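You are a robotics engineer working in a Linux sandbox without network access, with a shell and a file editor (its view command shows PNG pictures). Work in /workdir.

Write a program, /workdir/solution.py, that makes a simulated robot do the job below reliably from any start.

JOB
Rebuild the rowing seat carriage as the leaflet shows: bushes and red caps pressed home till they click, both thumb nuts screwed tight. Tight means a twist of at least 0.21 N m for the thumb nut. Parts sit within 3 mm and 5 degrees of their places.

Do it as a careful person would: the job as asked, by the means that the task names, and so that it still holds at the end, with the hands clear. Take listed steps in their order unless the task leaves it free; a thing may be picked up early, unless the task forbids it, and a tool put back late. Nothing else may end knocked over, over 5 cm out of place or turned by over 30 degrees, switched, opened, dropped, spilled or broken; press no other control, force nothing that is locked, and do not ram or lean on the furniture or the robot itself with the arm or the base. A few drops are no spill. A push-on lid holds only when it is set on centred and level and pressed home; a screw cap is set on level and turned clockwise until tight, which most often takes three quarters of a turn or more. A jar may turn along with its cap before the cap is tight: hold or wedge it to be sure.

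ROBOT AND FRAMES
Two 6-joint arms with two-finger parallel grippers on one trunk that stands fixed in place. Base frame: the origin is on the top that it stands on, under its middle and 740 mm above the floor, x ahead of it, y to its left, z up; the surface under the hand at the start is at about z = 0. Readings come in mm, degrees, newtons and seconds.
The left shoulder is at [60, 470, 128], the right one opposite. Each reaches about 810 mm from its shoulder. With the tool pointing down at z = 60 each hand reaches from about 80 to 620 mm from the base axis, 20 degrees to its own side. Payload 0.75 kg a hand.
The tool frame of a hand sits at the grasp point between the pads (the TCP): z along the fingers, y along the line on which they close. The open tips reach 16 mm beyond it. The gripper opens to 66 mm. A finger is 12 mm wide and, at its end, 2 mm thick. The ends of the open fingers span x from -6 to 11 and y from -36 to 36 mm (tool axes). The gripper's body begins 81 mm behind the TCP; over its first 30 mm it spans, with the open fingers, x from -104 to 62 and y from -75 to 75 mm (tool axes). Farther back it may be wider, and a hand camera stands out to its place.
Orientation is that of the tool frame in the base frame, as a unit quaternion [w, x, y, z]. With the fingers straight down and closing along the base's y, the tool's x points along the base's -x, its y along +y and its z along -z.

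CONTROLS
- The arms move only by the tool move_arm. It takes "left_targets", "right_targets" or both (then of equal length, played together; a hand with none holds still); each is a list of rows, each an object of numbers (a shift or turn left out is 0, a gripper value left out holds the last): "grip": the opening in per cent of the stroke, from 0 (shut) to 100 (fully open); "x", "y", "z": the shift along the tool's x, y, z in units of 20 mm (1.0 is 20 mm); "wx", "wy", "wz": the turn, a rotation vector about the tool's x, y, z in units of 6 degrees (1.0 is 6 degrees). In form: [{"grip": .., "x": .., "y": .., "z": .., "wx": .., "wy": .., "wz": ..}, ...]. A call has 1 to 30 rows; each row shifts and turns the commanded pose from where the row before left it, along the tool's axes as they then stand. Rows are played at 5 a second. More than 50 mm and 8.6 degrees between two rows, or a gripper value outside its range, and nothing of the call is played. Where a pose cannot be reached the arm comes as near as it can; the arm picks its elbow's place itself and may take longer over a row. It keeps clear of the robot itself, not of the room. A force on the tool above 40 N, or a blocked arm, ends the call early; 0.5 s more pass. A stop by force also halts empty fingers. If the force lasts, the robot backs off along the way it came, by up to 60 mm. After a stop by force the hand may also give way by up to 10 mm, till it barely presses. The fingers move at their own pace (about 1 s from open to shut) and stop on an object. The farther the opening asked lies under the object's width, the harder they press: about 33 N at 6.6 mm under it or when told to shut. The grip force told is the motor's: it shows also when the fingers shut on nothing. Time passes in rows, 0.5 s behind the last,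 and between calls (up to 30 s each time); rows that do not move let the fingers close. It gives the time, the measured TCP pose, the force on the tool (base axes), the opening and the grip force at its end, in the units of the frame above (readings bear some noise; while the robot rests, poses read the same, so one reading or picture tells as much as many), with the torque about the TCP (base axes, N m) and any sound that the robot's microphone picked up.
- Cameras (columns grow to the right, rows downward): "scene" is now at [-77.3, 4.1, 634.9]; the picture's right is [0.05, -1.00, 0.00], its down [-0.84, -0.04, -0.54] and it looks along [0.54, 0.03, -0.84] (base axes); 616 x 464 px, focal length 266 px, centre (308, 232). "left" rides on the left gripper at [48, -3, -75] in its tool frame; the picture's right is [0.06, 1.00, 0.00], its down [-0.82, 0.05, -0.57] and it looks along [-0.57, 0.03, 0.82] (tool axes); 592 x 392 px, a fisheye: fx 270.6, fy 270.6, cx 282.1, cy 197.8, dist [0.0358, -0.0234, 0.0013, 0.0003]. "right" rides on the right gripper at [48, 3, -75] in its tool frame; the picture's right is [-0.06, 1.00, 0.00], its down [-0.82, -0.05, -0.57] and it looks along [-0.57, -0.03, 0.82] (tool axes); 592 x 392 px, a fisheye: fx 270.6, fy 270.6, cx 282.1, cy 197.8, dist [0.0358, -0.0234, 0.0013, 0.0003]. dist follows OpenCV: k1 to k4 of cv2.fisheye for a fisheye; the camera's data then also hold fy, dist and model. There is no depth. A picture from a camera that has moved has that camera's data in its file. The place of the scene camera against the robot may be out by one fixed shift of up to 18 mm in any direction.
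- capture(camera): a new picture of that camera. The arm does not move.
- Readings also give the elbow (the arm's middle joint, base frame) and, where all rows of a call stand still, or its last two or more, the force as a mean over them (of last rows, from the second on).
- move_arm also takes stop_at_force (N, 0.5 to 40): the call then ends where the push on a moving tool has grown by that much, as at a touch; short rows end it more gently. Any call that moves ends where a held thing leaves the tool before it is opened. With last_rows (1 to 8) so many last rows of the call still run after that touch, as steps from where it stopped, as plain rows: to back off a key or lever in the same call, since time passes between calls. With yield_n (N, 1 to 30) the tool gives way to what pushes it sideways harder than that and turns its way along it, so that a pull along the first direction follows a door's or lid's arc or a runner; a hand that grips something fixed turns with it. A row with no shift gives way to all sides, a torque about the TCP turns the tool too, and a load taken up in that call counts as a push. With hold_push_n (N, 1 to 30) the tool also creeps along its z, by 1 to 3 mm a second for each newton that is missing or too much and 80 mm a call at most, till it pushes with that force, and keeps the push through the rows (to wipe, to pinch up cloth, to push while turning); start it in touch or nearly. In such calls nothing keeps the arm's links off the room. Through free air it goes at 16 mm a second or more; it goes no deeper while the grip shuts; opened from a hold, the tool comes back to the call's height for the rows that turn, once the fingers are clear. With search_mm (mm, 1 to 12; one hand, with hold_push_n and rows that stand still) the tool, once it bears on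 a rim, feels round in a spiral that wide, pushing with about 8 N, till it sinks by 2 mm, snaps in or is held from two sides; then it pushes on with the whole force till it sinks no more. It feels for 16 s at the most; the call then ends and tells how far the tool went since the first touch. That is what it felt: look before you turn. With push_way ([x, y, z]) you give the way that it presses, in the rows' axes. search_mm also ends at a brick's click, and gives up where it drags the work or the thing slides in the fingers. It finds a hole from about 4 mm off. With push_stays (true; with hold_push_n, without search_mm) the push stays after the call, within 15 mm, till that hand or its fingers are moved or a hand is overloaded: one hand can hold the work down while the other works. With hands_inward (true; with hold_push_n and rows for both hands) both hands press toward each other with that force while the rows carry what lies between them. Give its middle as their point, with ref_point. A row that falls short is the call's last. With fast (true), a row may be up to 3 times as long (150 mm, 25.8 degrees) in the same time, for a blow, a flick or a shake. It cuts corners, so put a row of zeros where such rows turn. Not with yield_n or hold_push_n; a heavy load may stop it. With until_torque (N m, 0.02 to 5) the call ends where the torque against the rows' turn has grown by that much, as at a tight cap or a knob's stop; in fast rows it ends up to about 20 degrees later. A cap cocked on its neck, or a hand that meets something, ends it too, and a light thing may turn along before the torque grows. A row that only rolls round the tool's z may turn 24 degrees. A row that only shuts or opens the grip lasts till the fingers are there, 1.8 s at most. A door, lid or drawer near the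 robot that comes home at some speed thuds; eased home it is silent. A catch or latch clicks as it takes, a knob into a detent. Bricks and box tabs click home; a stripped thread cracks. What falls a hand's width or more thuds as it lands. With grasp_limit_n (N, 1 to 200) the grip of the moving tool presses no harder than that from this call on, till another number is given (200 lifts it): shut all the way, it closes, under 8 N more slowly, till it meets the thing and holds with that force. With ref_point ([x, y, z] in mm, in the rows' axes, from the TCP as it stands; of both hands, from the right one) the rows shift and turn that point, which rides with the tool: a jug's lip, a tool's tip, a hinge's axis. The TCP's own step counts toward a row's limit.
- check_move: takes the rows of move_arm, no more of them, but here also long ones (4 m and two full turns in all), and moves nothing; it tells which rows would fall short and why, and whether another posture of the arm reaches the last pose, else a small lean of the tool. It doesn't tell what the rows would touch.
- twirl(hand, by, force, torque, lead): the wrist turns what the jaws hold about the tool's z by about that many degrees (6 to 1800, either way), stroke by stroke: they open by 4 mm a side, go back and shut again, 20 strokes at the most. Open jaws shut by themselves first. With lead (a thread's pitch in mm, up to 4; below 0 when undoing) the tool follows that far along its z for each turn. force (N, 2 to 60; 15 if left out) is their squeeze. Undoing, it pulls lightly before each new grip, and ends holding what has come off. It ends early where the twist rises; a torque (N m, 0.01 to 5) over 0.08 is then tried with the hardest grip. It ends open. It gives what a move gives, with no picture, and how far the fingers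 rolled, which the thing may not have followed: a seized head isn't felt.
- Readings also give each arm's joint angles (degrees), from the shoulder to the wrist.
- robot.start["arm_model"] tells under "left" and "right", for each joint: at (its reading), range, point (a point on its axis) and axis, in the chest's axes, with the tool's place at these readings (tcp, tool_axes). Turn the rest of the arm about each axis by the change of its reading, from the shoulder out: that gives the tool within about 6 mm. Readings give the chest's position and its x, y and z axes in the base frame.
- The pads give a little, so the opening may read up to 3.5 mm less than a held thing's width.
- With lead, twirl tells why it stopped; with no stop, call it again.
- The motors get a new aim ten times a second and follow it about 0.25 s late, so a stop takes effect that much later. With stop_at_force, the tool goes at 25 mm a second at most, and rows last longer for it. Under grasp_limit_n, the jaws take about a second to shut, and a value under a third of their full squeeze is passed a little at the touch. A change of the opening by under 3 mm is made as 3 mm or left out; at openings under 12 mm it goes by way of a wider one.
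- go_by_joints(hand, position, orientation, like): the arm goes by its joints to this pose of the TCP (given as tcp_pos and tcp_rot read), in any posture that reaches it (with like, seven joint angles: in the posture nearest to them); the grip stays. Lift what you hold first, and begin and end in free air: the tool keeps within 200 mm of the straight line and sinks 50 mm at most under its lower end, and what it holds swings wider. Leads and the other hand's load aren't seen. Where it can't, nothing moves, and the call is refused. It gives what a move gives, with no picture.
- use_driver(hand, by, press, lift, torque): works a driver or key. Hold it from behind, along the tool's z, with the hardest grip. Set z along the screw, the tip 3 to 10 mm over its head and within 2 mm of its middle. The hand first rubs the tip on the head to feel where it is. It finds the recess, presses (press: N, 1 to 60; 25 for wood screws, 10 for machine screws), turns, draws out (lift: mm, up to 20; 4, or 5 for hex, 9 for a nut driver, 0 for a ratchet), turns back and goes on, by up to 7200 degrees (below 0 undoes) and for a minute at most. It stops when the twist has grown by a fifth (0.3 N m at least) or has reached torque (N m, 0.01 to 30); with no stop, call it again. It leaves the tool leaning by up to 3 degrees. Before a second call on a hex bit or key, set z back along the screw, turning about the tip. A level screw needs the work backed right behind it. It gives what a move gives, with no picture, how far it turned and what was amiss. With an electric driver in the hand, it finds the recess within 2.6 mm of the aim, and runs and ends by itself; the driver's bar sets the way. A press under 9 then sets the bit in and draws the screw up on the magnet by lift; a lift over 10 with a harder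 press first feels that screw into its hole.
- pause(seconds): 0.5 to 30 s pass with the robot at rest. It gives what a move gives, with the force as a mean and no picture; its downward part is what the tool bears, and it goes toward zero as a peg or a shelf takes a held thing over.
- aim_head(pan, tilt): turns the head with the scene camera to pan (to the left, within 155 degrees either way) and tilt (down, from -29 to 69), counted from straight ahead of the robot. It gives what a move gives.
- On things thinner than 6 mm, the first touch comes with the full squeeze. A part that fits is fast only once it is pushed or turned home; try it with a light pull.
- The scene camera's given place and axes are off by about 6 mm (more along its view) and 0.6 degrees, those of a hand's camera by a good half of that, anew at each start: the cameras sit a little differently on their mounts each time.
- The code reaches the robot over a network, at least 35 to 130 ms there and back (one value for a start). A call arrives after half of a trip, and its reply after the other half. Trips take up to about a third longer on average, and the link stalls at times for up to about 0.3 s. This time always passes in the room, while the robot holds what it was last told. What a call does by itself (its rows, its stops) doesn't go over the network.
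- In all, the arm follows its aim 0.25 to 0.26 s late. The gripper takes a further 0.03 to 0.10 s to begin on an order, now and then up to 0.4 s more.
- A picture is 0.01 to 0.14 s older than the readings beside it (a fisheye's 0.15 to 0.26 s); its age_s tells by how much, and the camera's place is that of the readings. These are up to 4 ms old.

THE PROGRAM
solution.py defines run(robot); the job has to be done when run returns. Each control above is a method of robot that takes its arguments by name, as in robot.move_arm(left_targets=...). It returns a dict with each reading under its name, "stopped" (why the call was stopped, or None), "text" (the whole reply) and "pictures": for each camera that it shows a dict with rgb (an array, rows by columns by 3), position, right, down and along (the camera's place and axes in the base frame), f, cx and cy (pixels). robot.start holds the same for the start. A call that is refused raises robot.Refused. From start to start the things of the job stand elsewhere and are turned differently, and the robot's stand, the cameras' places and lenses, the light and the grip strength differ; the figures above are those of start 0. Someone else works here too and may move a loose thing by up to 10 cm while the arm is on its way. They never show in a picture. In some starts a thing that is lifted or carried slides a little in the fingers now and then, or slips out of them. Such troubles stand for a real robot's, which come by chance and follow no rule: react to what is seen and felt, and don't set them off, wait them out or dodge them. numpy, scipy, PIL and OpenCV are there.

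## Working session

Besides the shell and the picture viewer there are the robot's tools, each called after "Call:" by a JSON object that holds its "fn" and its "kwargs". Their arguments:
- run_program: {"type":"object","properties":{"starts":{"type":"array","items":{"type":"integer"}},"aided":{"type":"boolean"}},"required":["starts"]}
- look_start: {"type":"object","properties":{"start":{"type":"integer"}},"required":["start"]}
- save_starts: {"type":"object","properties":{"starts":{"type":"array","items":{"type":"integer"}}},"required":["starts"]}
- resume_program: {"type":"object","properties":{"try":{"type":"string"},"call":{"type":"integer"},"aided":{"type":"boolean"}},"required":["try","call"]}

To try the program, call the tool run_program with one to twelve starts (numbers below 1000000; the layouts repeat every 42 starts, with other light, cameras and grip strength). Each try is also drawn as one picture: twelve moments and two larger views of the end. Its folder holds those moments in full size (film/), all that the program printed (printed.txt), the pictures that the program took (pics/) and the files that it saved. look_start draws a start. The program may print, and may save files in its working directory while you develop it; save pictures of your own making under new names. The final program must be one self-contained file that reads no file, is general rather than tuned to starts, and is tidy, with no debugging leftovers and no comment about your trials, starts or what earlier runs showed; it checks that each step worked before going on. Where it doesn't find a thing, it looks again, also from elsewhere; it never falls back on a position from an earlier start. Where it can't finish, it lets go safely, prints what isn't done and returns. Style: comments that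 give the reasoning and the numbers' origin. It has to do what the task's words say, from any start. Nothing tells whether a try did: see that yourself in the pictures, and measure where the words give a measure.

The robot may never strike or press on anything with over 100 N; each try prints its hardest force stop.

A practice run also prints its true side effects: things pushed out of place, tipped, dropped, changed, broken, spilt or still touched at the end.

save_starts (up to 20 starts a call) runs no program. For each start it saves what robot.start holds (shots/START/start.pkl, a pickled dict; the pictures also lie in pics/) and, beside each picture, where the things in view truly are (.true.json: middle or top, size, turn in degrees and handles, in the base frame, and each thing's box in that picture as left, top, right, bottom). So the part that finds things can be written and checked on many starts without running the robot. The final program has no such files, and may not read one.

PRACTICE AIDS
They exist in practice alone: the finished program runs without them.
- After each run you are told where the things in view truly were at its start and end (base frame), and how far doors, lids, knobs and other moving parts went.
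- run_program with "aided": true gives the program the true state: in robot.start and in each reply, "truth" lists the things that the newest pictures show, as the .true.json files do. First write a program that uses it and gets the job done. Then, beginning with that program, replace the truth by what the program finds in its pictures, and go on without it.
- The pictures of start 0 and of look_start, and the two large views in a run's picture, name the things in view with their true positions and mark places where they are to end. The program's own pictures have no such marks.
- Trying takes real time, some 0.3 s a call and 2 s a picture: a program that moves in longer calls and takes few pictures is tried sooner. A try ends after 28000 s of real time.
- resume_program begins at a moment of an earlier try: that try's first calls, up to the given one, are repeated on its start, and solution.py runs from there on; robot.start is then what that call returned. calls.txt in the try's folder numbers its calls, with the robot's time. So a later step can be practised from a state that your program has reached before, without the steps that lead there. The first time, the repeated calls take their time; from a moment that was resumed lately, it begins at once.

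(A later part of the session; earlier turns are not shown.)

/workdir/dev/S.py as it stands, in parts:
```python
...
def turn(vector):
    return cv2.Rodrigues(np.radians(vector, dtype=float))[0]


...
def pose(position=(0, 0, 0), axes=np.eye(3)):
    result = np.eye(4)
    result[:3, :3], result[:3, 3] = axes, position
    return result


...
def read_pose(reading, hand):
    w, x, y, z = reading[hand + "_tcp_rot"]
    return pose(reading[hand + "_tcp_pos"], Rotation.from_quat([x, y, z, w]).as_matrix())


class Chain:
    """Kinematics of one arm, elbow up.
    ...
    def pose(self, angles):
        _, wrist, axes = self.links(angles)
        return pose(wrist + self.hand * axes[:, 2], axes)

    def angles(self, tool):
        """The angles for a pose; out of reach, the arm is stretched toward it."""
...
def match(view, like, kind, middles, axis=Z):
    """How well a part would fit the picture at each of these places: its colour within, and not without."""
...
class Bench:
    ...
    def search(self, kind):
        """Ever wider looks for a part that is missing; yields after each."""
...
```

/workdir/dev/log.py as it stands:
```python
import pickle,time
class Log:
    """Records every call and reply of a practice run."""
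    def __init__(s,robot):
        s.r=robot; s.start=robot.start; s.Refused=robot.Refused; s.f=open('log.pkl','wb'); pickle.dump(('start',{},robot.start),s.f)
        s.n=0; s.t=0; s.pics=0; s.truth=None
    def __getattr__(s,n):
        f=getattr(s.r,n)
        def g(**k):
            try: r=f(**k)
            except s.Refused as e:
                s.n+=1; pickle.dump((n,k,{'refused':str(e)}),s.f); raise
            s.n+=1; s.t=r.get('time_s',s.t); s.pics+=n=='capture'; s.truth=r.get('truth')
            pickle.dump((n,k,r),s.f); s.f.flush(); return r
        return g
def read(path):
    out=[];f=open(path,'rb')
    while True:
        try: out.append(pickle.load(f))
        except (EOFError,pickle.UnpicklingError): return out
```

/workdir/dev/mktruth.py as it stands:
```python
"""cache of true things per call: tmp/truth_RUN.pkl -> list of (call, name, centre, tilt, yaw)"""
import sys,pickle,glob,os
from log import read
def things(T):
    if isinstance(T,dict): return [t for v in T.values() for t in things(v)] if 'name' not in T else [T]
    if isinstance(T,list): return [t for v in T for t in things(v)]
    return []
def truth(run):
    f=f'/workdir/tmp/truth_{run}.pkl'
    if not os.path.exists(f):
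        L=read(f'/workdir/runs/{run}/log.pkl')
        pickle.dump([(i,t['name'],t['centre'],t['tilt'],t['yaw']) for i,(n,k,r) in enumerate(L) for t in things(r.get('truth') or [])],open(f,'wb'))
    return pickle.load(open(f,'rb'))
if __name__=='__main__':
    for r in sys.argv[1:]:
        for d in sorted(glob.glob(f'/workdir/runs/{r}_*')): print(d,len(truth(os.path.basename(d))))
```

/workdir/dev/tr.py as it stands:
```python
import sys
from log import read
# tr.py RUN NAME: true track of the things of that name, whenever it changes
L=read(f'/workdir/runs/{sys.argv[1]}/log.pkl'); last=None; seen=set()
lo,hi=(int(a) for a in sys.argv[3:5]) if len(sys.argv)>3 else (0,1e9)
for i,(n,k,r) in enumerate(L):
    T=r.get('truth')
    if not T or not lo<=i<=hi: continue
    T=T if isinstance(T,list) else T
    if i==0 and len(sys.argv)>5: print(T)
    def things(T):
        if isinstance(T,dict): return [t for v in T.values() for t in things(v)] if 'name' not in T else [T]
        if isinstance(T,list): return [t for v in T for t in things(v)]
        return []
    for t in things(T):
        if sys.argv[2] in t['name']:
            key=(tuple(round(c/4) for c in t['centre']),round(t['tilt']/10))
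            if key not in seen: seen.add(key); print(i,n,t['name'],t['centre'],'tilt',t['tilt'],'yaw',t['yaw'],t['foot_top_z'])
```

```bash
cd /workdir/dev; cat > t77.py <<'EOF'
import re,glob,os,sys
from mktruth import truth
for d in sorted(g for r in sys.argv[1:] for g in glob.glob(f'/workdir/runs/{r}_start*')):
    N=open(d+'/notes.txt').read().splitlines(); T=truth(os.path.basename(d))
    for i,l in enumerate(N):
        m=re.search(r'\[(\d+).* thread (\S+) (None|stop).*\[(.*?)\]',l)
        if not m or 'reach' not in N[i-1] or 'on axle' not in N[i+2]: continue
        touch=94.5-float(re.search(r'reach \[(.*?)\]',N[i-1])[1].split()[2]); z=float(m[4].split()[2]); n=int(m[1])
        n0=int(re.match(r'\[(\d+)',N[i-1])[1])
        tz=[[t[2][2]-12.5 for t in T if t[0]==k and 'thumb' in t[1] and t[2][2]>109] for k in(n0,n)]
        nxt=next((re.sub(r'\[.*?\] +','',x,count=1)[:34] for x in N[i+3:] if 'settle' not in x),'')
        if float(m[2])<215: print(d[14:].replace('_start','_'),n,f'{touch:.1f} {z-touch:+.1f}',m[2][:3],m[3],tz,N[i+2].split('axle')[1],nxt)
EOF
python3 t77.py 020 023 024
```

```text
020_10 446 102.5 -0.7 200 None [[101.5], [101.5]]  0.74 [-10.6  -1.4 102.3] TROUBLE the thumb nut has not take
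020_10 468 101.7 -1.3 199 None [[100.5], [100.5]]  0.77 [-1.1 -3.7 99.5] TROUBLE the thumb nut has not take
020_10 489 100.9 -0.8 198 None [[100.5], [100.5]]  0.78 [-0.8  1.7 99.4] stroke 512.05 True False 28.30 9.0
020_10 573 103.0 -0.7 196 None [[101.5], [102.5]]  0.89 [  0.6  -0.3 100.1] stroke 509.80 True False 28.30 9.0
020_11 565 103.1 -1.2 199 None [[], []]  0.60 [-0.3  0.9 99.4] stroke 474.54 True False 28.50 6.0
020_12 517 102.9 -0.9 199 None [[100.5], [100.5]]  0.83 [  0.2  -0.6 100.1] stroke 511.47 True False 28.40 6.0
020_12 709 94.9 -3.0 193 None [[104.5], [101.5]]  0.89 [ 2.2  2.  90.2] TROUBLE the thumb nut has not take
020_12 727 93.4 -1.8 199 None [[102.5], [101.5]]  0.82 [ 2.3 -1.5 90.7] check 0.35 [-2.6  0.3 17.9  0.  -0
020_12 806 101.7 -1.3 148 None [[100.5], [100.5]]  0.94 [-1.  -0.3 99.5] stroke 461.84 True False 28.40 9.0
020_14 418 102.2 +4.4 199 None [[100.5], [105.5]]  0.77 [ 0.5 -0.9 98.5] stroke 476.82 True False 28.40 2.0
020_14 519 101.7 -1.4 180 None [[100.5], [100.5]]  0.92 [-0.1 -0.9 99.2] stroke 493.94 True False 28.40 2.0
020_15 391 102.7 -1.1 199 None [[100.5], [100.5]]  0.70 [  0.    0.5 100. ] stroke 479.58 True False 28.40 10.
020_15 508 102.7 +0.5 192 None [[101.5], [101.5]]  0.72 [  1.9   2.3 104. ] stroke 505.19 True False 28.40 4.0
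020_18 405 102.1 -0.9 199 None [[100.5], [100.5]]  0.69 [ -0.1   0.4 100. ] stroke 477.76 True False 28.50 5.0
020_18 491 100.9 -0.6 189 None [[100.5], [100.5]]  0.86 [ 0.6  0.8 98.9] stroke 502.65 True False 28.50 9.0
023_20 730 103.6 -6.4 199 None [[101.5], []]  0.78 [ -9.1 -12.2  94.8] TROUBLE the thumb nut has not take
023_20 750 105.9 +3.8 199 None [[104.5], [108.5]]  0.87 [  1.1  -0.1 110.5] check 0.00 [-0.  -0.   6.5  0.   0
023_20 841 105.4 +0.5 198 None [[102.5], [104.5]]  0.85 [ -1.9  -2.4 104. ] TROUBLE the thumb nut has not take
023_20 860 100.9 -1.2 144 None [[100.5], [100.5]]  0.83 [  0.2   2.5 100.4] stroke 457.55 True False 28.50 7.0
023_20 962 101.8 -0.1 191 None [[100.5], [100.5]]  0.95 [  1.5   0.7 102.1] stroke 505.04 True False 28.50 11.
023_21 493 103.7 -0.7 199 None [[100.5], [100.5]]  0.69 [ -0.9  -0.4 100.8] stroke 477.39 True False 28.40 4.0
023_21 790 100.9 -0.6 185 None [[100.5], [100.5]]  0.92 [-0.5 -0.6 99.4] stroke 499.51 True False 28.60 4.0
023_23 519 103.4 -1.0 199 None [[100.5], [100.5]]  0.74 [  0.8   0.4 101. ] stroke 471.25 True False 28.40 5.0
023_23 587 102.4 -0.3 194 None [[101.5], [100.5]]  0.89 [ -0.3   0.6 100.5] stroke 508.88 True False 28.40 10.
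023_25 893 102.3 -0.5 199 None [[100.5], [100.5]]  0.76 [  1.1  -0.6 100.9] stroke 472.40 True False 28.40 8.0
023_28 551 102.0 -0.8 199 None [[100.5], [100.5]]  0.78 [ 0.5 -0.2 99.7] stroke 479.17 True False 28.40 4.0
023_28 843 102.3 -1.0 199 None [[100.5], [100.5]]  0.84 [-1.3 -0.1 99.8] stroke 471.88 True False 28.40 4.0
023_29 862 101.0 -0.8 199 None [[100.5], [100.5]]  0.85 [-0.2 -0.5 99.2] stroke 513.85 True False 28.50 6.0
023_29 971 101.1 -1.6 196 None [[101.5], [100.5]]  0.93 [-0.9 -0.5 98.8] stroke 509.63 True False 28.50 6.0
023_30 445 103.4 -0.3 199 None [[101.5], [101.5]]  0.80 [ -4.4  -3.6 100.9] TROUBLE the thumb nut has not take
023_30 464 102.3 -1.3 198 None [[100.5], [100.5]]  0.83 [  0.3  -1.8 100.1] stroke 476.71 True False 28.50 5.0
023_30 1332 101.1 -0.4 183 None [[100.5], [100.5]]  0.84 [ -0.5  -0.5 100.2] stroke 497.95 True False 28.50 7.0
024_25 435 101.9 -0.2 199 None [[100.5], [100.5]]  0.78 [  0.9   0.2 100.9] stroke 505.72 True False 28.40 3.0
024_25 490 101.5 -0.9 184 None [[100.5], [100.5]]  0.80 [  0.5  -0.8 102.1] stroke 497.73 True False 28.40 4.0
024_27 424 102.2 +3.6 199 None [[100.5], [104.5]]  0.80 [  1.5  -1.2 104.1] check 0.00 [ 0.  0. -0.  0.  0.  0
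024_27 461 101.5 -0.1 5.5 stop [[100.5], [100.5]]  0.66 [-1.8  2.2 93.4] tighten -101.70 0.05
024_27 509 102.4 -0.3 112 stop [[100.5], [100.5]]  0.71 [-1.2  1.4 96.6] tighten -101.48 0.01
024_27 749 102.0 -0.7 181 None [[99.5, 100.5], [99.5, 100.5]]  0.89 [-0.6 -0.7 99.5] stroke 494.98 True False 28.10 3.0
024_32 398 102.3 +0.1 199 None [[100.5], [100.5]]  0.76 [ -0.5  -1.4 101.5] stroke 475.68 True False 28.60 4.0
024_32 498 101.6 -0.8 185 None [[100.5], [100.5]]  0.94 [ 0.5 -0.2 99.8] stroke 498.89 True False 28.60 2.0
024_33 379 101.7 -0.9 199 None [[100.5], [100.5]]  0.74 [  1.7  -1.  100.1] stroke 513.79 True False 28.50 6.0
024_33 439 101.6 -1.2 192 None [[100.5], [100.5]]  0.89 [-0.1 -0.6 99.4] stroke 507.28 True False 28.50 5.0
024_34 428 101.5 -0.3 199 None [[100.5], [100.5]]  0.89 [ -1.2  -0.9 100.8] stroke 480.81 True False 28.40 7.0
024_34 503 101.2 -0.6 175 None [[100.5], [100.5]]  0.92 [-0.8 -0.5 99.8] stroke 488.73 True False 28.40 7.0
024_35 443 102.0 +8.4 199 None [[100.5], [109.5]]  0.75 [  0.9  -0.9 110.4] stroke 480.14 True False 28.30 6.0
024_35 515 101.1 -0.5 192 None [[100.5], [100.5]]  0.92 [ 0.5  0.5 99.7] stroke 506.39 True False 28.50 6.0
024_36 366 102.5 -1.5 199 None [[101.5], [100.5]]  0.73 [  1.3   0.2 100.1] stroke 478.41 True False 28.30 7.0
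024_36 772 101.3 -0.6 190 None [[100.5], [100.5]]  0.94 [  1.2   0.7 101.2] stroke 503.48 True False 28.50 8.0
024_37 430 102.2 -0.9 199 None [[100.5], [100.5]]  0.77 [ 0.7  0.9 99.4] stroke 477.56 True False 28.40 4.0
024_37 519 101.4 -0.8 189 None [[100.5], [100.5]]  0.71 [-0.2 -2.3 99.9] stroke 502.47 True False 28.40 5.0
024_39 432 101.8 +0.3 199 None [[100.5], [100.5]]  0.70 [ 1.  -0.5 99.1] stroke 480.42 True False 28.50 2.0
024_39 508 101.5 -0.7 189 None [[102.5], [101.5]]  0.90 [ 0.1 -0.5 99.1] stroke 502.51 True False 28.50 5.0
024_40 428 103.4 -0.8 199 None [[100.5], [100.5]]  0.85 [ 0.7 -0.8 99.4] stroke 511.78 True False 28.50 6.0
024_40 504 102.2 +0.3 194 None [[101.5], [101.5]]  0.89 [  5.5   0.1 100.7] TROUBLE the thumb nut has not take
024_40 524 102.9 -0.7 199 None [[100.5], [100.5]]  0.88 [ -1.1  -0.4 100.1] stroke 507.62 True False 28.50 10.
```

```bash
cd /workdir/dev; cat t55.py; cat > t78.py <<'EOF'
from replay import *
run,lo,hi=sys.argv[1],int(sys.argv[2]),int(sys.argv[3])
L=read(f'/workdir/runs/{run}/log.pkl'); ch=Chain(L[0][2],'right')
for i in range(lo,hi+1):
    n,k,r=L[i]
    if n!='move_arm': continue
    P=pose(); tr=[]; Q=read_pose(L[i-1][2] if 'right_tcp_pos' in L[i-1][2] else L[i-2][2],'right')
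    for row in k['right_targets']:
        P=P@pose([20*row.get(a,0) for a in 'xyz'],turn([6*row.get(a,0) for a in('wx','wy','wz')])); tr.append((Q@P)[:3,3]-Q[:3,3])
    print(i,{a:b for a,b in k.items() if a!='right_targets'},len(tr),'cmd dz',np.array(tr)[:,2].round(1))
    print('    ->',read_pose(r,'right')[:3,3],ch.angles(read_pose(r,'right')),r['right_force'],(r['stopped'] or '')[:150])
EOF
python3 t78.py 024_start35 439 443; python3 t78.py 024_start27 420 424; python3 t78.py 024_start25 431 435
```

```text
from replay import *
run,lo,hi=sys.argv[1],int(sys.argv[2]),int(sys.argv[3])
L=read(f'/workdir/runs/{run}/log.pkl')
for i in range(lo,hi+1):
    n,k,r=L[i]; h='left' if 'left_targets' in k or k.get('hand')=='left' or k.get('camera')=='left' else 'right'
    rows=k.get(h+'_targets',[])
    print(i,n,{a:b for a,b in k.items() if 'targets' not in a and a not in('like','orientation')},len(rows),np.array([[w.get(a,0)*s for a,s in zip(('x','y','z','wx','wy','wz'),(20,20,20,6,6,6))] for w in rows[:2]]).round(1).tolist())
    if h+'_tcp_pos' in r: print('    ',r[h+'_tcp_pos'],r[h+'_joint angles'],r[h+'_force'],r[h+'_width'],(r['stopped'] or '')[:200],[l[:250] for l in r['text'].splitlines() if 'reach' in l or 'heard' in l])
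439 {} 3 cmd dz [-0.1 -0.1 -0.1]
    -> [330.3 -12.5 137.3] [  58.81   47.67   41.78    1.59   89.07 -152.88] [3.5, 5.1, 0.0] 
440 {'stop_at_force': 5} 5 cmd dz [-19.1 -23.  -26.9 -28.5 -28.5]
    -> [329.1 -12.6 131.8] [  58.96   48.49   41.37    1.47   89.7  -152.36] [-3.2, -2.2, -1.8] stopped in row 4 (right hand): the force on the tool changed by as much as was asked; the commanded pose now lies on the row's line, as far along as t
441 {'stop_at_force': 5} 4 cmd dz [-4.6 -7.8 -9.1 -9.1]
    -> [329.  -12.2 131.5] [  59.15   49.29   40.      1.05   90.98 -152.41] [-2.2, -1.7, 3.1] 
442 {} 2 cmd dz [-2.7 -2.7]
    -> [329.1 -11.9 131.5] [  59.32   49.95   38.82    0.63   92.05 -152.13] [-0.1, 2.1, 4.7] 
443 {'until_torque': 0.38} 28 cmd dz [11.9 23.9 23.9 23.9 23.9 23.9 23.9 23.9 23.9 23.9 23.9 23.9 23.9 23.8 23.8 23.8 23.8 23.8 23.8 23.8 23.8 23.9 23.9 23.9 23.9 23.9 23.9 23.9]
    -> [330.2 -12.4 139.8] [58.77 49.98 37.21  1.74 93.55 47.28] [1.7, 4.1, 1.0] 
420 {} 3 cmd dz [0.  0.1 0.1]
    -> [331.8  -8.5 130.9] [  60.47   47.57   43.21   -2.57   86.43 -151.62] [-0.1, -1.0, -1.6] 
421 {'stop_at_force': 5} 5 cmd dz [-14.2 -17.8 -21.3 -22.7 -22.7]
    -> [330.4  -7.2 126.6] [  60.58   48.41   42.53   -2.33   87.01 -151.64] [-2.2, -4.2, -2.2] stopped in row 4 (right hand): the force on the tool changed by as much as was asked; the commanded pose now lies on the row's line, as far along as t
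422 {'stop_at_force': 5} 4 cmd dz [-2.  -5.2 -6.5 -6.5]
    -> [330.3  -7.3 126.6] [  60.68   49.08   41.34   -2.58   88.26 -151.68] [0.0, 1.3, 2.0] 
423 {} 2 cmd dz [-2.6 -2.6]
    -> [330.4  -7.3 126.6] [  60.7    49.01   41.46   -2.67   88.13 -151.55] [-0.7, 0.3, 3.9] 
424 {'until_torque': 0.38} 27 cmd dz [10.1 10.1 10.1 10.1 10.1 10.1 10.1 10.1 10.1 10.1 10.  10.  10.   9.9  9.9  9.9  9.9  9.9  9.9  9.8  9.8  9.8  9.8  9.8  9.8  9.8  9.8]
    -> [329.6  -9.6 130. ] [60.17 49.89 39.22 -1.37 91.03 47.75] [-2.8, -4.9, -1.2] 
431 {} 3 cmd dz [-0. -0. -0.]
    -> [282.9 -17.7 137.5] [  63.81   42.18   51.1    -0.13   86.91 -132.87] [2.3, 3.4, 1.4] 
432 {'stop_at_force': 5} 5 cmd dz [-18.1 -22.5 -26.8 -28.5 -28.5]
    -> [283.  -16.7 129.8] [  63.9    42.68   51.72   -0.26   85.98 -132.77] [0.6, 1.6, -0.9] stopped in row 4 (right hand): the force on the tool changed by as much as was asked; the commanded pose now lies on the row's line, as far along as t
433 {'stop_at_force': 5} 4 cmd dz [-1.5 -4.5 -5.8 -5.8]
    -> [283.  -16.7 129.8] [  63.92   42.76   51.59   -0.32   86.12 -132.74] [0.5, 0.0, -0.7] stopped in row 4 (right hand): the force on the tool changed by as much as was asked; the commanded pose now lies on the row's line, as far along as t
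434 {} 2 cmd dz [-2. -2.]
    -> [283.  -16.7 129.8] [  63.96   42.71   51.68   -0.42   86.02 -132.69] [-1.2, 0.9, 2.3] 
435 {'until_torque': 0.38} 27 cmd dz [4.6 4.6 4.6 4.6 4.6 4.7 4.7 4.7 4.7 4.7 4.7 4.7 4.7 4.7 4.7 4.9 5.2 5.2 5.2 5.2 5.2 5.2 5.2 5.2 5.2 5.2 5.2]
    -> [284.2 -16.3 129.7] [63.73 43.18 50.89 -0.08 86.65 66.48] [-1.6, 0.2, -1.5] 
```

```bash
cd /workdir; grep -h "stroke .* True [0-9]" runs/02[034]*/notes.txt | awk '$7=="True"{printf "%d ", $5}'; echo; grep -h -A3 "stroke .* False True" runs/02[34]*/notes.txt | grep check | sed 's/.*check//' | tr -d '[]' | awk '{printf "%s:%s ", $1, $4}'; echo;  awk '/STEP 2/{f=1} /STEP 3/{exit} f{print}' runs/024_start41/notes.txt | cut -c1-170 | grep -v "sees\|loose\|settle"; awk '/STEP 4/{f=1} /STEP 5/{exit} f{print}' runs/024_start41/notes.txt | cut -c1-170 | grep -v "sees\|loose\|settle" | head -70; cd dev; python3 tr.py 024_start41 "seat roller" 60 140 | cut -c1-150
```

```text
1743 1932 1764 1742 1744 1748 1754 1744 1933 1923 1743 1740 1869 1757 1742 1742 1878 1741 1749 1745 1754 1754 1756 1789 1738 1742 65 209 310 392 500 1739 1771 1744 1745 1738 1756 1754 1943 1745 1756 1739 1740 1739 1744 1744 1759 1744 
0.85:1.7 0.82:1.2 0.95:2. 1.00:1.8 0.95:2.2 0.89:1.8 0.98:3. 0.95:2.1 0.96:2.7 0.98:0.7 0.95:1.1 0.95:3. 0.93:2.6 1.00:1.2 1.00:1.8 0.97:1.1 0.97:1.5 0.86:7.9 0.86:8.2 0.82:7.5 0.80:7.8 0.84:7.1 0.84:7.4 0.89:7.3 0.89:7.5 0.82:6.9 0.82:7.1 0.98:1.7 0.82:2.1 0.96:1.9 0.95:2.2 1.00:1.8 1.00:2.1 1.00:1.4 1.00:1.8 1.00:1.8 1.00:2.2 0.84:2. 0.86:2.4 0.98:1.8 0.98:2.1 0.87:1. 0.89:1.6 1.00:2.1 1.00:2.4 0.91:1. 0.91:1.3 1.00:0.7 1.00:0.9 0.98:1.4 0.98:1.7 1.00:1. 1.00:1.3 1.00:0.7 1.00:1.3 1.00:0.8 1.00:1.2 1.00:2.5 1.00:2.8 0.98:2. 0.97:2.4 
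[77 p22 t153] STEP 2 seat roller
[77 p22 t153] candidate seat roller 0.08 right [177.5 -99.2  24.9] [0. 0. 1.] 0.83 72.41 0
[80 p23 t157] candidate seat roller -8.00 right [ 178.5 -100.    24.9] [0. 0. 1.] 0.85 72.24 0
[82 p24 t159]    near 0.77 [ 0.1  0.4 -0.7 -0.1 -0.1  0. ]
[84 p24 t163]    reach [-0.1  0.  -0.4] [1.1 0.2 0.5] [0.5, 0.3, 1.5] 
[85 p24 t165]    grip 46.80 30.10 [0.2, -0.9, 4.8]
[87 p25 t166]    load seat roller 0.79 [ 2.6  0.1 43.6] [  0.9  -0.2 -57.3] 46.80
[88 p25 t170] TROUBLE stopped in row 10 (right hand): the held thing left the tool; the commanded pose is now the measured one
[93 p27 t181] candidate seat roller 5.92 right [183.2  -8.8  24.8] [-0.9 -0.5  0. ] 0.50 -150.00 -40
[95 p28 t187] candidate seat roller 6.92 right [193.5  -9.5  24.8] [ 0.5 -0.9  0. ] 0.73 -60.00 -40
[98 p29 t197]    other 0.24 0.46 [-0.5  0.9 -0.2]
[98 p29 t197]    other 0.46 0.54 [ 0.4 -0.9  0.1]
[98 p29 t197]    near 0.46 [ 21.  -43.5   3.8 -10.   18.3 177.1]
[98 p29 t197] candidate seat roller 15.61 right [109.5 182.5  24.9] [ 0.  0. -1.] 0.74 -49.35 -40
[100 p30 t202] candidate seat roller -4.99 left [109.5 178.5  24.9] [0. 0. 1.] 0.60 -80.34 0
[103 p31 t212]    other 0.80 0.28 [ 0.  0. -1.]
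[103 p31 t212]    near 0.80 [-0.  -2.8 -2.1  0.  -0.   0. ]
[105 p31 t217]    reach [-0.4  0.3  0.2] [-1.2 -0.   0.3] [1.0, -0.8, 1.1] 
[106 p31 t218]    grip 46.40 30.60 [0.0, -0.5, 5.9]
[108 p32 t220]    load seat roller 0.71 [ 2.9 -0.  42.5] [  1.2   0.1 -57.3] 46.40
[108 p32 t220] hand over 0.04 (array([100.,  80.,   0.]), 270)
[110 p33 t222]    load seat roller 0.73 [ 3.   0.1 42.5] [  1.2  -0.  -57.3] 46.40
[111 p33 t225]    reach [ 2.6  0.6 -8.3] [-1.5 -0.7  0.4] [-0.3, 0.6, -0.4] stopp
[113 p33 t228] candidate seat roller 0.00 right [97.7 78.8 24.9] [0. 0. 1.] 1.00 86.06 0
[117 p34 t239] candidate seat roller -8.00 right [100.   84.   24.9] [0. 0. 1.] 0.70 85.86 0
[119 p35 t241]    other 0.79 0.28 [ 0.  0. -1.]
[119 p35 t241]    near 0.79 [ 1.9 -0.4  1.1  0.1  0.  -0. ]
[122 p35 t247]    reach [ 0.8 -0.9  0.4] [ 1.2 -0.7 -0.3] [0.1, 0.7, 0.3] 
[123 p35 t249]    grip 47.20 30.30 [-0.3, 2.1, 5.9]
[125 p36 t251]    load seat roller 0.76 [ 2.9 -0.3 42.8] [  1.2   0.6 -57.3] 47.20
[127 p37 t258]    load seat roller 0.69 [ 2.8 -0.3 42.7] [  1.5   0.5 -57.3] 47.20
[127 p37 t258]    frame right 1.00 63 [ 0.3  0.4 -0.5 -0.  -0.1  0.3]
[133 p37 t268]    reach [ -0.2   2.5 -58.3] [ 1.1 -0.7  0.4] [-3.0, -4.4, -2.7] stopp
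[134 p37 t270]    reach [  0.8   2.2 -41. ] [ 1.6 -1.7  0.2] [-1.3, -2.9, -4.8] stopp
[135 p37 t273]    reach [  0.8   1.4 -21.6] [ 0.2 -1.2 -0.3] [-2.5, -4.6, 7.9] 
[136 p37 t276]    reach [ 1.6  2.2 -9.8] [ 0.7 -1.6 -0.2] [-0.5, -1.3, 7.2] 
[137 p37 t277]    reach [ 1.9  2.5 -2.1] [ 0.9 -1.8 -0.1] [2.1, 2.0, 9.4] 
[140 p38 t281]    check 0.49 [-2.  -0.1  4.4 -0.1 -0.1 -0. ]
[140 p38 t281]    check 0.54 [-1.9 -0.2  4.3 -0.1  0.   0. ]
[230 p69 t522] STEP 4 bronze bush
[230 p69 t522] candidate bronze bush -4.92 left [420.   58.5   8. ] [0. 0. 1.] 0.97 -48.80 0
[234 p70 t533]    near 0.74 [-1.6  2.3  0.1 -0.  -0.  -0. ]
[236 p70 t536]    reach [-0.1 -0.6  1. ] [-0.7 -0.2  0.1] [-1.4, 0.7, 0.6] 
[237 p70 t537]    grip 26.80 30.40 [0.4, 1.8, 2.7]
[239 p71 t539]    load bronze bush 0.81 [ 2.  -0.  23.6] [  0.9  -0.  -57.3] 26.80
[239 p71 t539] hand over 0.12 (array([140.,  20.,   0.]), 270)
[241 p72 t543]    load bronze bush 0.78 [ 2.6 -0.1 25.3] [  0.7   0.1 -57.3] 26.80
[242 p72 t545]    reach [ 0.8 -0.7 -9.3] [-1.2 -0.8 -0.1] [-0.8, 0.6, -0.4] stopp
[244 p72 t548] candidate bronze bush 0.00 right [139.3  20.5   8. ] [0. 0. 1.] 1.00 80.80 0
[248 p73 t558] candidate bronze bush -8.00 right [143.2  22.5   8. ] [0. 0. 1.] 1.00 80.40 0
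[250 p74 t560]    near 0.79 [ 0.1 -0.5  1.3  0.  -0.1  0. ]
[253 p74 t565]    reach [ 1.2  0.3 -0.1] [ 0.3 -0.3  0.2] [-0.4, -0.4, 0.9] 
[254 p74 t566]    grip 27.20 30.20 [-0.6, -1.6, 4.2]
[256 p75 t568]    load bronze bush 0.97 [ 2.9 -0.  24.9] [  0.5   0.  -57.3] 27.20
[258 p76 t574]    load bronze bush 0.92 [ 2.9 -0.2 24.9] [  0.5   0.3 -57.3] 27.20
[258 p76 t574]    frame right 1.00 74 [-0.1  0.9 -0.4  0.  -0.   0.1]
[262 p76 t581]    reach [-0.3  1.  -1. ] [ 1.3 -0.5 -0. ] [-0.5, -0.2, 2.4] 
[268 p76 t592]    reach [0.8 0.4 0.5] [ 1.8 -0.2  0.3] [1.0, 0.8, 1.7] 
[271 p77 t596]    check 0.19 [ 0.2 -0.3 -0.2  0.   0.  -0. ]
[271 p77 t596]    check 0.18 [ 0.9 -0.3  8.2  0.   0.   0. ]
[273 p78 t599]    check 0.47 [ -1.6   1.9 -18.4  -0.   -0.   -0. ]
[273 p78 t599]    check 0.25 [ 0.3 -0.2  5.9  0.   0.   0. ]
[276 p79 t608]    check 0.17 [ 0.7  0.5  2.5 -0.   0.   0. ]
[276 p79 t608]    check 0.27 [-0.3  0.7  5.1 -0.  -0.   0. ]
[276 p79 t608]    check 0.05 [-0.5  0.2 24.   0.7 -2.3  0. ]
[276 p79 t608]    check 0.76 [ -1.    2.  -31.4   1.6  -1.7  -0. ]
[276 p79 t608]    check 0.69 [ -6.1  -2.4 -21.1 -12.8  14.   -0. ]
[276 p79 t608]    check 0.70 [ -5.4  -4.9 -21.2 -23.5  15.   -0. ]
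[276 p79 t608]    check 0.12 [ 2.1  0.3 22.3  1.2 -6.4  0. ]
[276 p79 t608]    check 0.42 [-1.8 -1.6 -2.3 -7.5 -1.4  0. ]
[276 p79 t608] TROUBLE the bronze bush is not on its pin
[279 p80 t617] candidate bronze bush 8.59 left [226.5 339.2  11.1] [-0.9 -0.2  0.4] 0.97 -165.00 -24
[281 p81 t624] candidate bronze bush 33.44 left [226.5 339.2  11.1] [-0.9 -0.2  0.4] 0.97 -165.00 -24
[282 p82 t624] candidate bronze bush 58.44 left [226.5 339.2  11.1] [-0.9 -0.2  0.4] 0.97 -165.00 -24
[283 p83 t624] candidate bronze bush 61.51 right [ 384.  -268.8   11.1] [ 0.2 -0.9  0.4] 0.36 105.00 -12
[286 p84 t636] candidate bronze bush 67.20 left [355.2 350.5  11.1] [ 0.7 -0.7  0.4] 0.35 -45.00 -40
[289 p85 t646] candidate bronze bush 75.97 right [ 384.  -268.8   11.1] [ 0.2 -0.9  0.4] 0.36 -75.00 -24
[292 p86 t654] candidate bronze bush 78.35 left [376.8 369.5  11.1] [0.9 0.  0.4] 0.31 0.00 -40
[295 p87 t662] candidate bronze bush 78.41 left [431.  372.8  11.1] [ 0.8 -0.5  0.4] 0.30 -30.00 -40
[297 p88 t665] candidate bronze bush 79.00 left [395.2 501.5  11.1] [-0.9  0.2  0.4] 0.20 165.00 -40
[297 p88 t665] TROUBLE no free way for the arm
[299 p89 t672] candidate bronze bush 78.44 left [448.  373.5  11.1] [ 0.7 -0.7  0.4] 0.29 -45.00 -40
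[301 p90 t678] candidate bronze bush 79.38 left [448.8 468.8  11.1] [0.5 0.8 0.4] 0.24 60.00 -24
[303 p91 t683] candidate bronze bush 78.53 left [453.5 375.   11.1] [-0.2  0.9  0.4] 0.25 105.00 -40
[307 p93 t691] candidate bronze bush 78.50 left [477.8 499.2  11.1] [ 0.7 -0.7  0.4] 0.38 -45.00 -40
[331 p104 t745] candidate bronze bush 51.70 right [ 253.8 -192.8   11.1] [0.  0.9 0.4] 0.41 90.00 -24
[333 p105 t749] candidate bronze bush 65.10 right [ 358.2 -187.2   11.1] [0.  0.9 0.4] 0.41 90.00 12
[335 p106 t752] candidate bronze bush 66.30 right [ 311.  -187.2   11.1] [0.  0.9 0.4] 0.40 90.00 12
[337 p107 t754] candidate bronze bush 70.79 right [ 252.8 -192.    11.1] [0.  0.9 0.4] 0.41 90.00 -24
[339 p108 t757]    other 0.26 0.09 [-0.  -0.9  0.3]
[339 p108 t757]    other 0.26 0.26 [-0.2  0.9  0.3]
[339 p108 t757]    near 0.26 [-1.7 10.7  1.8 -3.4 -1.2  9.8]
[339 p108 t757] candidate bronze bush 79.77 right [ 372.8 -191.2   11.1] [0.  0.9 0.4] 0.35 90.00 24
[341 p109 t762]    other 0.43 0.12 [ 0.  -0.9  0.4]
[341 p109 t762]    other 0.43 0.49 [0.  0.8 0.6]
[341 p109 t762]    near 0.43 [-3.9  2.1  0.3 10.7  0.   1.2]
[348 p112 t778] candidate bronze bush 59.26 right [255.2  35.2  11.1] [-0.5 -0.8  0.4] 0.36 60.00 36
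[376 p123 t839] candidate bronze bush 78.01 left [219.2 334.2   8. ] [0. 0. 1.] 0.91 -40.39 0
[378 p124 t841] candidate bronze bush 70.01 left [219.2 333.8   8. ] [0. 0. 1.] 0.99 -40.49 0
[380 p125 t844]    other 0.89 0.45 [ 0. -0. -1.]
[380 p125 t844]    near 0.89 [-0.7  0.3 -0.6 -0.  -0.1  0. ]
[382 p125 t847]    reach [-1.2 -0.4 -0.5] [-1.  -0.5  0.3] [1.0, 0.2, 1.7] 
[383 p125 t848]    grip 26.80 30.20 [0.1, -0.1, 4.1]
[385 p126 t850]    load bronze bush 0.93 [ 2.9 -0.  24.5] [  0.6   0.1 -57.3] 26.80
[385 p126 t850] hand over 0.05 (array([120.,  40.,   0.]), 270)
[387 p127 t853]    load bronze bush 0.78 [ 2.8 -0.1 24.5] [  0.9   0.1 -57.3] 26.80
[388 p127 t856]    reach [ 1.   1.9 -8.9] [-0.9 -0.1  0.2] [0.7, 0.3, 0.7] stopp
[390 p127 t858] candidate bronze bush 0.00 right [119.1  38.    8. ] [0. 0. 1.] 1.00 83.36 0
[394 p128 t869] candidate bronze bush -8.00 right [123.2  40.    8. ] [0. 0. 1.] 1.00 82.92 0
60 move_arm seat roller [178.0, -100.0, 25.0] tilt 0 yaw -26.0 [0.0, 50.0]
60 move_arm seat roller [112.0, 177.0, 25.0] tilt 0 yaw 45.0 [0.0, 50.0]
85 move_arm seat roller [179.0, -101.0, 25.0] tilt 0 yaw -26.0 [0.0, 50.0]
86 move_arm seat roller [179.0, -103.0, 47.0] tilt 1 yaw -26.0 [22.0, 73.0]
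88 move_arm seat roller [194.0, -12.0, 24.0] tilt 90 yaw 26.0 [-3.0, 52.0]
107 move_arm seat roller [112.0, 178.0, 49.0] tilt 1 yaw 45.0 [23.0, 74.0]
109 move_arm seat roller [102.0, 82.0, 50.0] tilt 0 yaw 36.0 [24.0, 75.0]
111 move_arm seat roller [100.0, 80.0, 26.0] tilt 2 yaw 35.0 [0.0, 51.0]
124 move_arm seat roller [100.0, 77.0, 46.0] tilt 1 yaw 37.0 [20.0, 71.0]
126 move_arm seat roller [332.0, -7.0, 147.0] tilt 1 yaw -144.0 [121.0, 172.0]
128 move_arm seat roller [332.0, -8.0, 132.0] tilt 0 yaw -144.0 [107.0, 157.0]
129 move_arm seat roller [329.0, -10.0, 132.0] tilt 1 yaw -144.0 [107.0, 157.0]
133 move_arm seat roller [331.0, -10.0, 117.0] tilt 3 yaw -144.0 [90.0, 143.0]
134 move_arm seat roller [330.0, -10.0, 99.0] tilt 3 yaw -144.0 [73.0, 126.0]
135 move_arm seat roller [330.0, -9.0, 80.0] tilt 2 yaw -144.0 [54.0, 106.0]
136 move_arm seat roller [330.0, -10.0, 68.0] tilt 1 yaw -144.0 [42.0, 94.0]
137 move_arm seat roller [330.0, -10.0, 61.0] tilt 1 yaw -144.0 [35.0, 87.0]
```

```bash
cd /workdir; awk '/STEP 3/{f=1} /STEP 4/{exit} f{print}' runs/024_start41/notes.txt | cut -c1-330 | grep -v "settle"; cd dev; python3 tr.py 024_start41 "seat roller" 138 232 | cut -c1-150
```

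```text
[140 p38 t281] STEP 3 seat roller
[140 p38 t281] candidate seat roller -0.70 right [177.5   5.8  24.8] [-0.5 -0.9  0. ] 0.36 60.00 48
[143 p39 t288]    other 0.08 0.14 [0.5 0.8 0.1]
[143 p39 t288]    other 0.14 0.52 [ 0.6 -0.8 -0.1]
[143 p39 t288]    near 0.52 [ -7.7 -10.6   1.2   7.5   1.3  69.5]
[143 p39 t288] candidate seat roller 39.51 right [ 275.2 -141.8   52.8] [-0. -1.  0.] 0.43 90.00 48
[145 p40 t296]    sees seat roller [ 285.5 -160.    52.8] 90 0.33; seat roller [287.2 -84.   52.8] 90 0.26; seat roller [198.   -2.3  22.9] 97 0.36; seat roller [267.2 -49.   52.8] 90 0.35; seat roller [272.8 -11.2  52.8] 90 0.42; seat roller [537.5 -53.7  24.8] 90 0.32; seat roller [536.   84.   24.8] 90 0.31; seat roller [ 537
[145 p40 t296] candidate seat roller 31.85 right [ 285.5 -160.    52.8] [1. 0. 0.] 0.33 0.00 -40
[147 p41 t301]    other 0.12 0.11 [-1.  0.  0.]
[147 p41 t301]    other 0.12 0.54 [ 0.  -1.   0.1]
[147 p41 t301]    near 0.54 [ 34.6  35.4  -4.5  -5.2  -4.7 -87.2]
[147 p41 t301] candidate seat roller 37.77 right [287.2 -84.   52.8] [ 1.  -0.3  0. ] 0.26 -15.00 -40
[149 p42 t305]    other 0.36 0.00 [-1.   0.3  0. ]
[149 p42 t305]    other 0.36 0.32 [-0.1 -1.  -0.1]
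[149 p42 t305]    near 0.36 [11.5  3.8 11.6  4.5 27.1 14.9]
[149 p42 t305] candidate seat roller 40.88 right [198.   -2.3  22.9] [ 0.6 -0.8 -0.1] 0.36 129.50 -24
[151 p43 t312]    sees seat roller [195.2  -9.8  24.8] 90 0.80; guide roller [176.   87.2  11. ] 0 0.77; seat roller [275.2  -7.2  52.8] 90 0.35; seat roller [ 296.4 -149.2   51.1] 84 0.33; seat roller [287.2 -84.   52.8] 90 0.26; seat roller [267.2 -49.   52.8] 90 0.35; seat roller [537.5 -53.7  24.8] 90 0.32; seat roller [536.
[151 p43 t312] candidate seat roller 31.64 right [195.2  -9.8  24.8] [ 0.5 -0.9  0. ] 0.80 120.00 48
[153 p44 t317]    other 0.24 0.84 [-0.4  0.9  0. ]
[153 p44 t317]    near 0.84 [ 21.8 -42.7  -2.9   1.3  -1.  175.8]
[155 p45 t321]    other 0.65 0.79 [ 0.4 -0.9  0. ]
[155 p45 t321]    near 0.79 [ -19.6   44.     2.7    0.4    0.2 -179.4]
[155 p45 t321] candidate seat roller 45.79 right [267.2 -49.   52.8] [0. 1. 0.] 0.35 270.00 -40
[158 p46 t331]    sees seat roller [192.8 -14.2  24.9] 0 0.37; seat roller [ 282.5 -144.    52.8] 90 0.36; seat roller [287.2 -76.   52.8] 90 0.26; seat roller [275.2  -7.2  52.8] 90 0.35; seat roller [267.2 -49.   52.8] 90 0.35; seat roller [537.5 -53.7  24.8] 90 0.32; seat roller [536.   84.   24.8] 90 0.31; seat roller [ 537.
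[158 p46 t331] candidate seat roller 47.03 left [328.  -61.7  52.8] [0. 1. 0.] 0.28 90.00 -40
[161 p47 t341]    sees seat roller [291.2 -11.2  52.8] 90 0.35; seat roller [368.  -20.   52.8] 90 0.27; seat roller [ 340.  -118.2   52.8] 90 0.22; seat roller [192.8 -14.2  24.9] 0 0.37; seat roller [ 282.5 -144.    52.8] 90 0.36; seat roller [287.2 -76.   52.8] 90 0.26; seat roller [267.2 -49.   52.8] 90 0.35; seat roller [53
[161 p47 t341] candidate seat roller 37.41 right [ 340.  -118.2   52.8] [1. 0. 0.] 0.22 0.00 -40
[164 p48 t351]    other 0.47 0.36 [-1.   0.   0.2]
[164 p48 t351]    other 0.47 0.47 [ 1.  -0.  -0.1]
[164 p48 t351]    near 0.47 [13.9  0.9  1.8  0.2  7.2 -0.4]
[164 p48 t351] candidate seat roller 50.09 right [192.8 -14.2  24.9] [0. 0. 1.] 0.37 73.76 0
[166 p49 t357]    sees seat roller [195.2  -9.8  24.8] 90 0.70; guide roller [176.   85.5  11. ] 0 0.66; seat roller [272.8 -51.   52.8] 90 0.35; seat roller [ 292.  -101.5   52.8] 90 0.21; seat roller [291.2 -11.2  52.8] 90 0.35; seat roller [368.  -20.   52.8] 90 0.27; seat roller [ 353.7 -117.5   51.5] 97 0.22; seat roller [ 
[166 p49 t357] candidate seat roller 53.14 left [195.2  -9.8  24.8] [-0.5  0.9  0. ] 0.70 300.00 48
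[169 p50 t368]    other 0.75 0.27 [ 0.5 -0.9 -0.1]
[169 p50 t368]    near 0.75 [-3.4 -4.9 -1.1 -0.6  0.8 -4. ]
[173 p50 t377]    reach [-0.1 -0.4  1.5] [-1.4  0.8 -0.1] [-0.5, -1.0, 0.9] 
[174 p50 t379]    grip 47.20 29.60 [-1.5, 1.8, 1.4]
[176 p51 t380]    load seat roller 0.71 [-21.7   0.2   8. ] [57.3 -0.   2.2] 47.20
[176 p51 t380] hand over 7.72 (array([160., -60.,   0.]), 300)
[178 p52 t384]    load seat roller 0.67 [-21.7   0.1   8.1] [57.3  0.   2.3] 47.20
[179 p52 t387]    reach [ 2.4  0.4 -6.6] [-1.2 -0.1  0.5] [-0.7, 4.0, -1.1] stopp
[181 p52 t390] candidate seat roller 5.68 right [157.7 -60.3  24.8] [-0.5  0.9  0. ] 1.00 119.52 -40
[185 p53 t401]    sees push cap [  75.2 -111.2    8. ] 0 0.96; seat roller [201.5 -35.2  24.8] 90 0.92; seat roller [269.8  -8.8  52.8] 90 0.39; seat roller [272.8 -51.   52.8] 90 0.35; seat roller [ 292.  -101.5   52.8] 90 0.21; seat roller [368.  -20.   52.8] 90 0.27; seat roller [ 353.7 -117.5   51.5] 97 0.22; seat roller [ 2
[185 p53 t401] candidate seat roller 42.23 right [269.8  -8.8  52.8] [-0. -1.  0.] 0.39 -90.00 -40
[188 p54 t410]    other 0.22 0.19 [0.  1.  0.1]
[188 p54 t410]    other 0.22 0.51 [-1.  -0.   0.1]
[188 p54 t410]    near 0.51 [ 38.2 -38.5  -5.3  -5.1   5.5 -87.9]
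[188 p54 t410] candidate seat roller 53.77 right [157.7 -60.3  24.8] [-0.5  0.9  0. ] 1.00 119.52 -40
[191 p55 t420]    sees push cap [  75.2 -112.     8. ] 0 0.96; seat roller [201.5 -35.2  24.8] 90 0.91; seat roller [269.8  -8.8  52.8] 90 0.39; seat roller [272.8 -51.   52.8] 90 0.35; seat roller [ 292.  -101.5   52.8] 90 0.21; seat roller [368.  -20.   52.8] 90 0.27; seat roller [ 353.7 -117.5   51.5] 97 0.22; seat roller [ 2
[191 p55 t420] candidate seat roller 62.65 left [368.  -20.   52.8] [0.7 0.7 0. ] 0.27 225.00 48
[194 p56 t432]    sees spacer sleeve [450.5 -74.5  20. ] 0 0.99; seat roller [352.  -91.2  52.8] 90 0.25; seat roller [380.  -12.8  52.8] 90 0.22; seat roller [201.5 -35.2  24.8] 90 0.91; seat roller [269.8  -8.8  52.8] 90 0.39; seat roller [272.8 -51.   52.8] 90 0.35; seat roller [ 292.  -101.5   52.8] 90 0.21; seat roller [ 28
[194 p56 t432] candidate seat roller 38.48 right [380.  -12.8  52.8] [ 0.9 -0.5  0. ] 0.22 -30.00 -12
[197 p57 t442]    other 0.13 0.14 [-0.9  0.5  0. ]
[197 p57 t442]    other 0.13 0.37 [-1.  -0.   0.2]
[197 p57 t442]    near 0.37 [  36.7  -11.    -6.5  -15.4    5.8 -148.6]
[197 p57 t442] candidate seat roller 62.74 right [352.  -91.2  52.8] [1. 0. 0.] 0.25 0.00 -24
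[199 p58 t446]    other 0.35 0.35 [-1.  0. -0.]
[199 p58 t446]    other 0.35 0.37 [-1. -0. -0.]
[199 p58 t446]    near 0.35 [-0.6 -1.1 -0.5  0.1 -1.5 -0. ]
[199 p58 t446] candidate seat roller 67.45 right [ 282.5 -144.    52.8] [-1.  0.  0.] 0.36 180.00 -40
[201 p59 t455]    sees seat roller [ 279.2 -141.5   52.8] 90 0.26; seat roller [256.  -53.8  52.8] 90 0.25; seat roller [316.8 -84.   52.8] 90 0.20; seat roller [352.  -91.2  52.8] 90 0.25; seat roller [380.  -12.8  52.8] 90 0.22; seat roller [201.5 -35.2  24.8] 90 0.91; seat roller [269.8  -8.8  52.8] 90 0.39; seat roller [ 292
[201 p59 t455] candidate seat roller 52.69 right [ 279.2 -141.5   52.8] [-0.3  1.   0. ] 0.26 105.00 -40
[203 p60 t459]    other 0.12 0.07 [ 0.3 -0.9  0. ]
[203 p60 t459]    other 0.12 0.49 [ 1.  0. -0.]
[203 p60 t459]    near 0.49 [ -25.8   29.1   -3.3   -1.4    0.8 -104.9]
[203 p60 t459] candidate seat roller 52.91 right [256.  -53.8  52.8] [-0.9  0.5  0. ] 0.25 150.00 -40
[205 p61 t464]    other 0.17 0.19 [ 0.9 -0.5  0. ]
[205 p61 t464]    other 0.17 0.19 [ 0. -1. -0.]
[205 p61 t464]    near 0.17 [ 0.2 -0.   0.  -1.2  0.5  0.2]
[205 p61 t464] candidate seat roller 71.60 right [380.  -12.8  52.8] [ 0.9 -0.5  0. ] 0.22 -30.00 -12
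[207 p62 t473]    sees spacer sleeve [450.5 -74.5  20. ] 0 0.97; bronze bush [420.   58.5   8. ] 0 0.97; seat roller [351.2 -14.2  52.8] 90 0.38; seat roller [536.8 -24.   24.8] 90 0.27; seat roller [ 316.  -105.5   52.8] 90 0.22; seat roller [ 284.7 -136.3   48.9] 91 0.26; seat roller [256.  -53.8  52.8] 90 0.25; seat roller [3
[207 p62 t473] candidate seat roller 64.00 right [ 316.  -105.5   52.8] [-0.7  0.7  0. ] 0.22 315.00 -24
[209 p63 t477]    other 0.00 0.08 [ 0.9 -0.5  0. ]
[209 p63 t477]    other 0.08 0.09 [-0.3 -0.9  0. ]
[209 p63 t477]    near 0.08 [ -40.2   29.    -0.9    0.6   -0.5 -162.1]
[209 p63 t477] candidate seat roller 64.69 right [351.2 -14.2  52.8] [1. 0. 0.] 0.38 0.00 0
[211 p64 t482]    other 0.26 0.20 [-1. -0. -0.]
[211 p64 t482]    other 0.26 0.65 [-0.  0.  1.]
[211 p64 t482]    near 0.65 [  3.7   2.8 -16.8  -0.  -90.    0. ]
[213 p65 t487]    other 0.65 0.65 [-0.  0.  1.]
[213 p65 t487]    near 0.65 [ 0.5  2.   0.3 -0.  -0.1  0. ]
[215 p65 t493]    reach [-0.1 -0.  -0.3] [ 1.3 -0.4  0.1] [0.8, 0.0, -0.2] 
[216 p65 t494]    grip 46.80 29.90 [-1.0, -1.8, 3.7]
[218 p66 t496]    load seat roller 0.78 [ 2.6 -0.  42.9] [  1.4  -0.1 -57.3] 46.80
[220 p67 t500]    load seat roller 0.78 [ 2.6  0.1 43.1] [  1.1  -0.2 -57.3] 46.80
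[220 p67 t500]    frame right 1.00 62 [-0.3 -0.7  0.2  0.   0.  -0.2]
[223 p67 t506]    reach [  1.1   2.6 -56.7] [ 0.8 -0.8  0.2] [-1.4, -1.5, -0.2] stopp
[224 p67 t507]    reach [  2.1   4.1 -57.1] [ 1.7 -1.5  0.2] [-1.4, -1.2, -1.9] stopp
[225 p68 t507]    load seat roller 0.81 [ 2.6  0.1 42.9] [  1.3  -0.2 -57.3] 46.80
[226 p68 t518]    search stopped in row 3 (right hand): it sank and bears again, or is held from two sides; the commanded pose is now the measured one the right tool went since the first touch: [-0.4, -0.3, -27.8] [ 10.9 -71.8  35.9]
[227 p68 t519]    reach [ 2.4  1.5 -2. ] [ 0.7 -0.8 -0.4] [-5.2, -4.5, 6.9] 
[230 p69 t522]    check 0.58 [-0.7 -0.1 -0.4  0.1 -0.   0. ]
[230 p69 t522]    check 0.55 [-1.1 -1.   2.  -0.1  0.   0. ]
138 move_arm seat roller [194.0, -12.0, 24.0] tilt 90 yaw 26.0 [-3.0, 52.0]
138 move_arm seat roller [329.0, -10.0, 61.0] tilt 0 yaw -144.0 [36.0, 86.0]
175 move_arm seat roller [194.0, -11.0, 50.0] tilt 91 yaw 30.0 [22.0, 77.0]
177 move_arm seat roller [157.0, -58.0, 48.0] tilt 89 yaw 23.0 [19.0, 76.0]
179 move_arm seat roller [158.0, -59.0, 24.0] tilt 90 yaw 29.0 [-3.0, 51.0]
180 move_arm seat roller [162.0, -57.0, 24.0] tilt 90 yaw 29.0 [-6.0, 54.0]
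181 move_arm seat roller [197.0, -38.0, 24.0] tilt 90 yaw 29.0 [-7.0, 55.0]
182 go_by_joints seat roller [198.0, -37.0, 24.0] tilt 90 yaw 29.0 [-8.0, 56.0]
216 move_arm seat roller [330.0, -11.0, 61.0] tilt 0 yaw -144.0 [36.0, 86.0]
217 move_arm seat roller [330.0, -11.0, 82.0] tilt 1 yaw -144.0 [56.0, 107.0]
219 move_arm seat roller [334.0, -151.0, 144.0] tilt 1 yaw -99.0 [119.0, 170.0]
221 move_arm seat roller [332.0, -149.0, 131.0] tilt 1 yaw -99.0 [106.0, 157.0]
223 move_arm seat roller [332.0, -151.0, 116.0] tilt 1 yaw -99.0 [90.0, 142.0]
226 move_arm seat roller [331.0, -151.0, 61.0] tilt 1 yaw -99.0 [36.0, 86.0]
228 move_arm seat roller [330.0, -150.0, 61.0] tilt 0 yaw -99.0 [36.0, 86.0]
```

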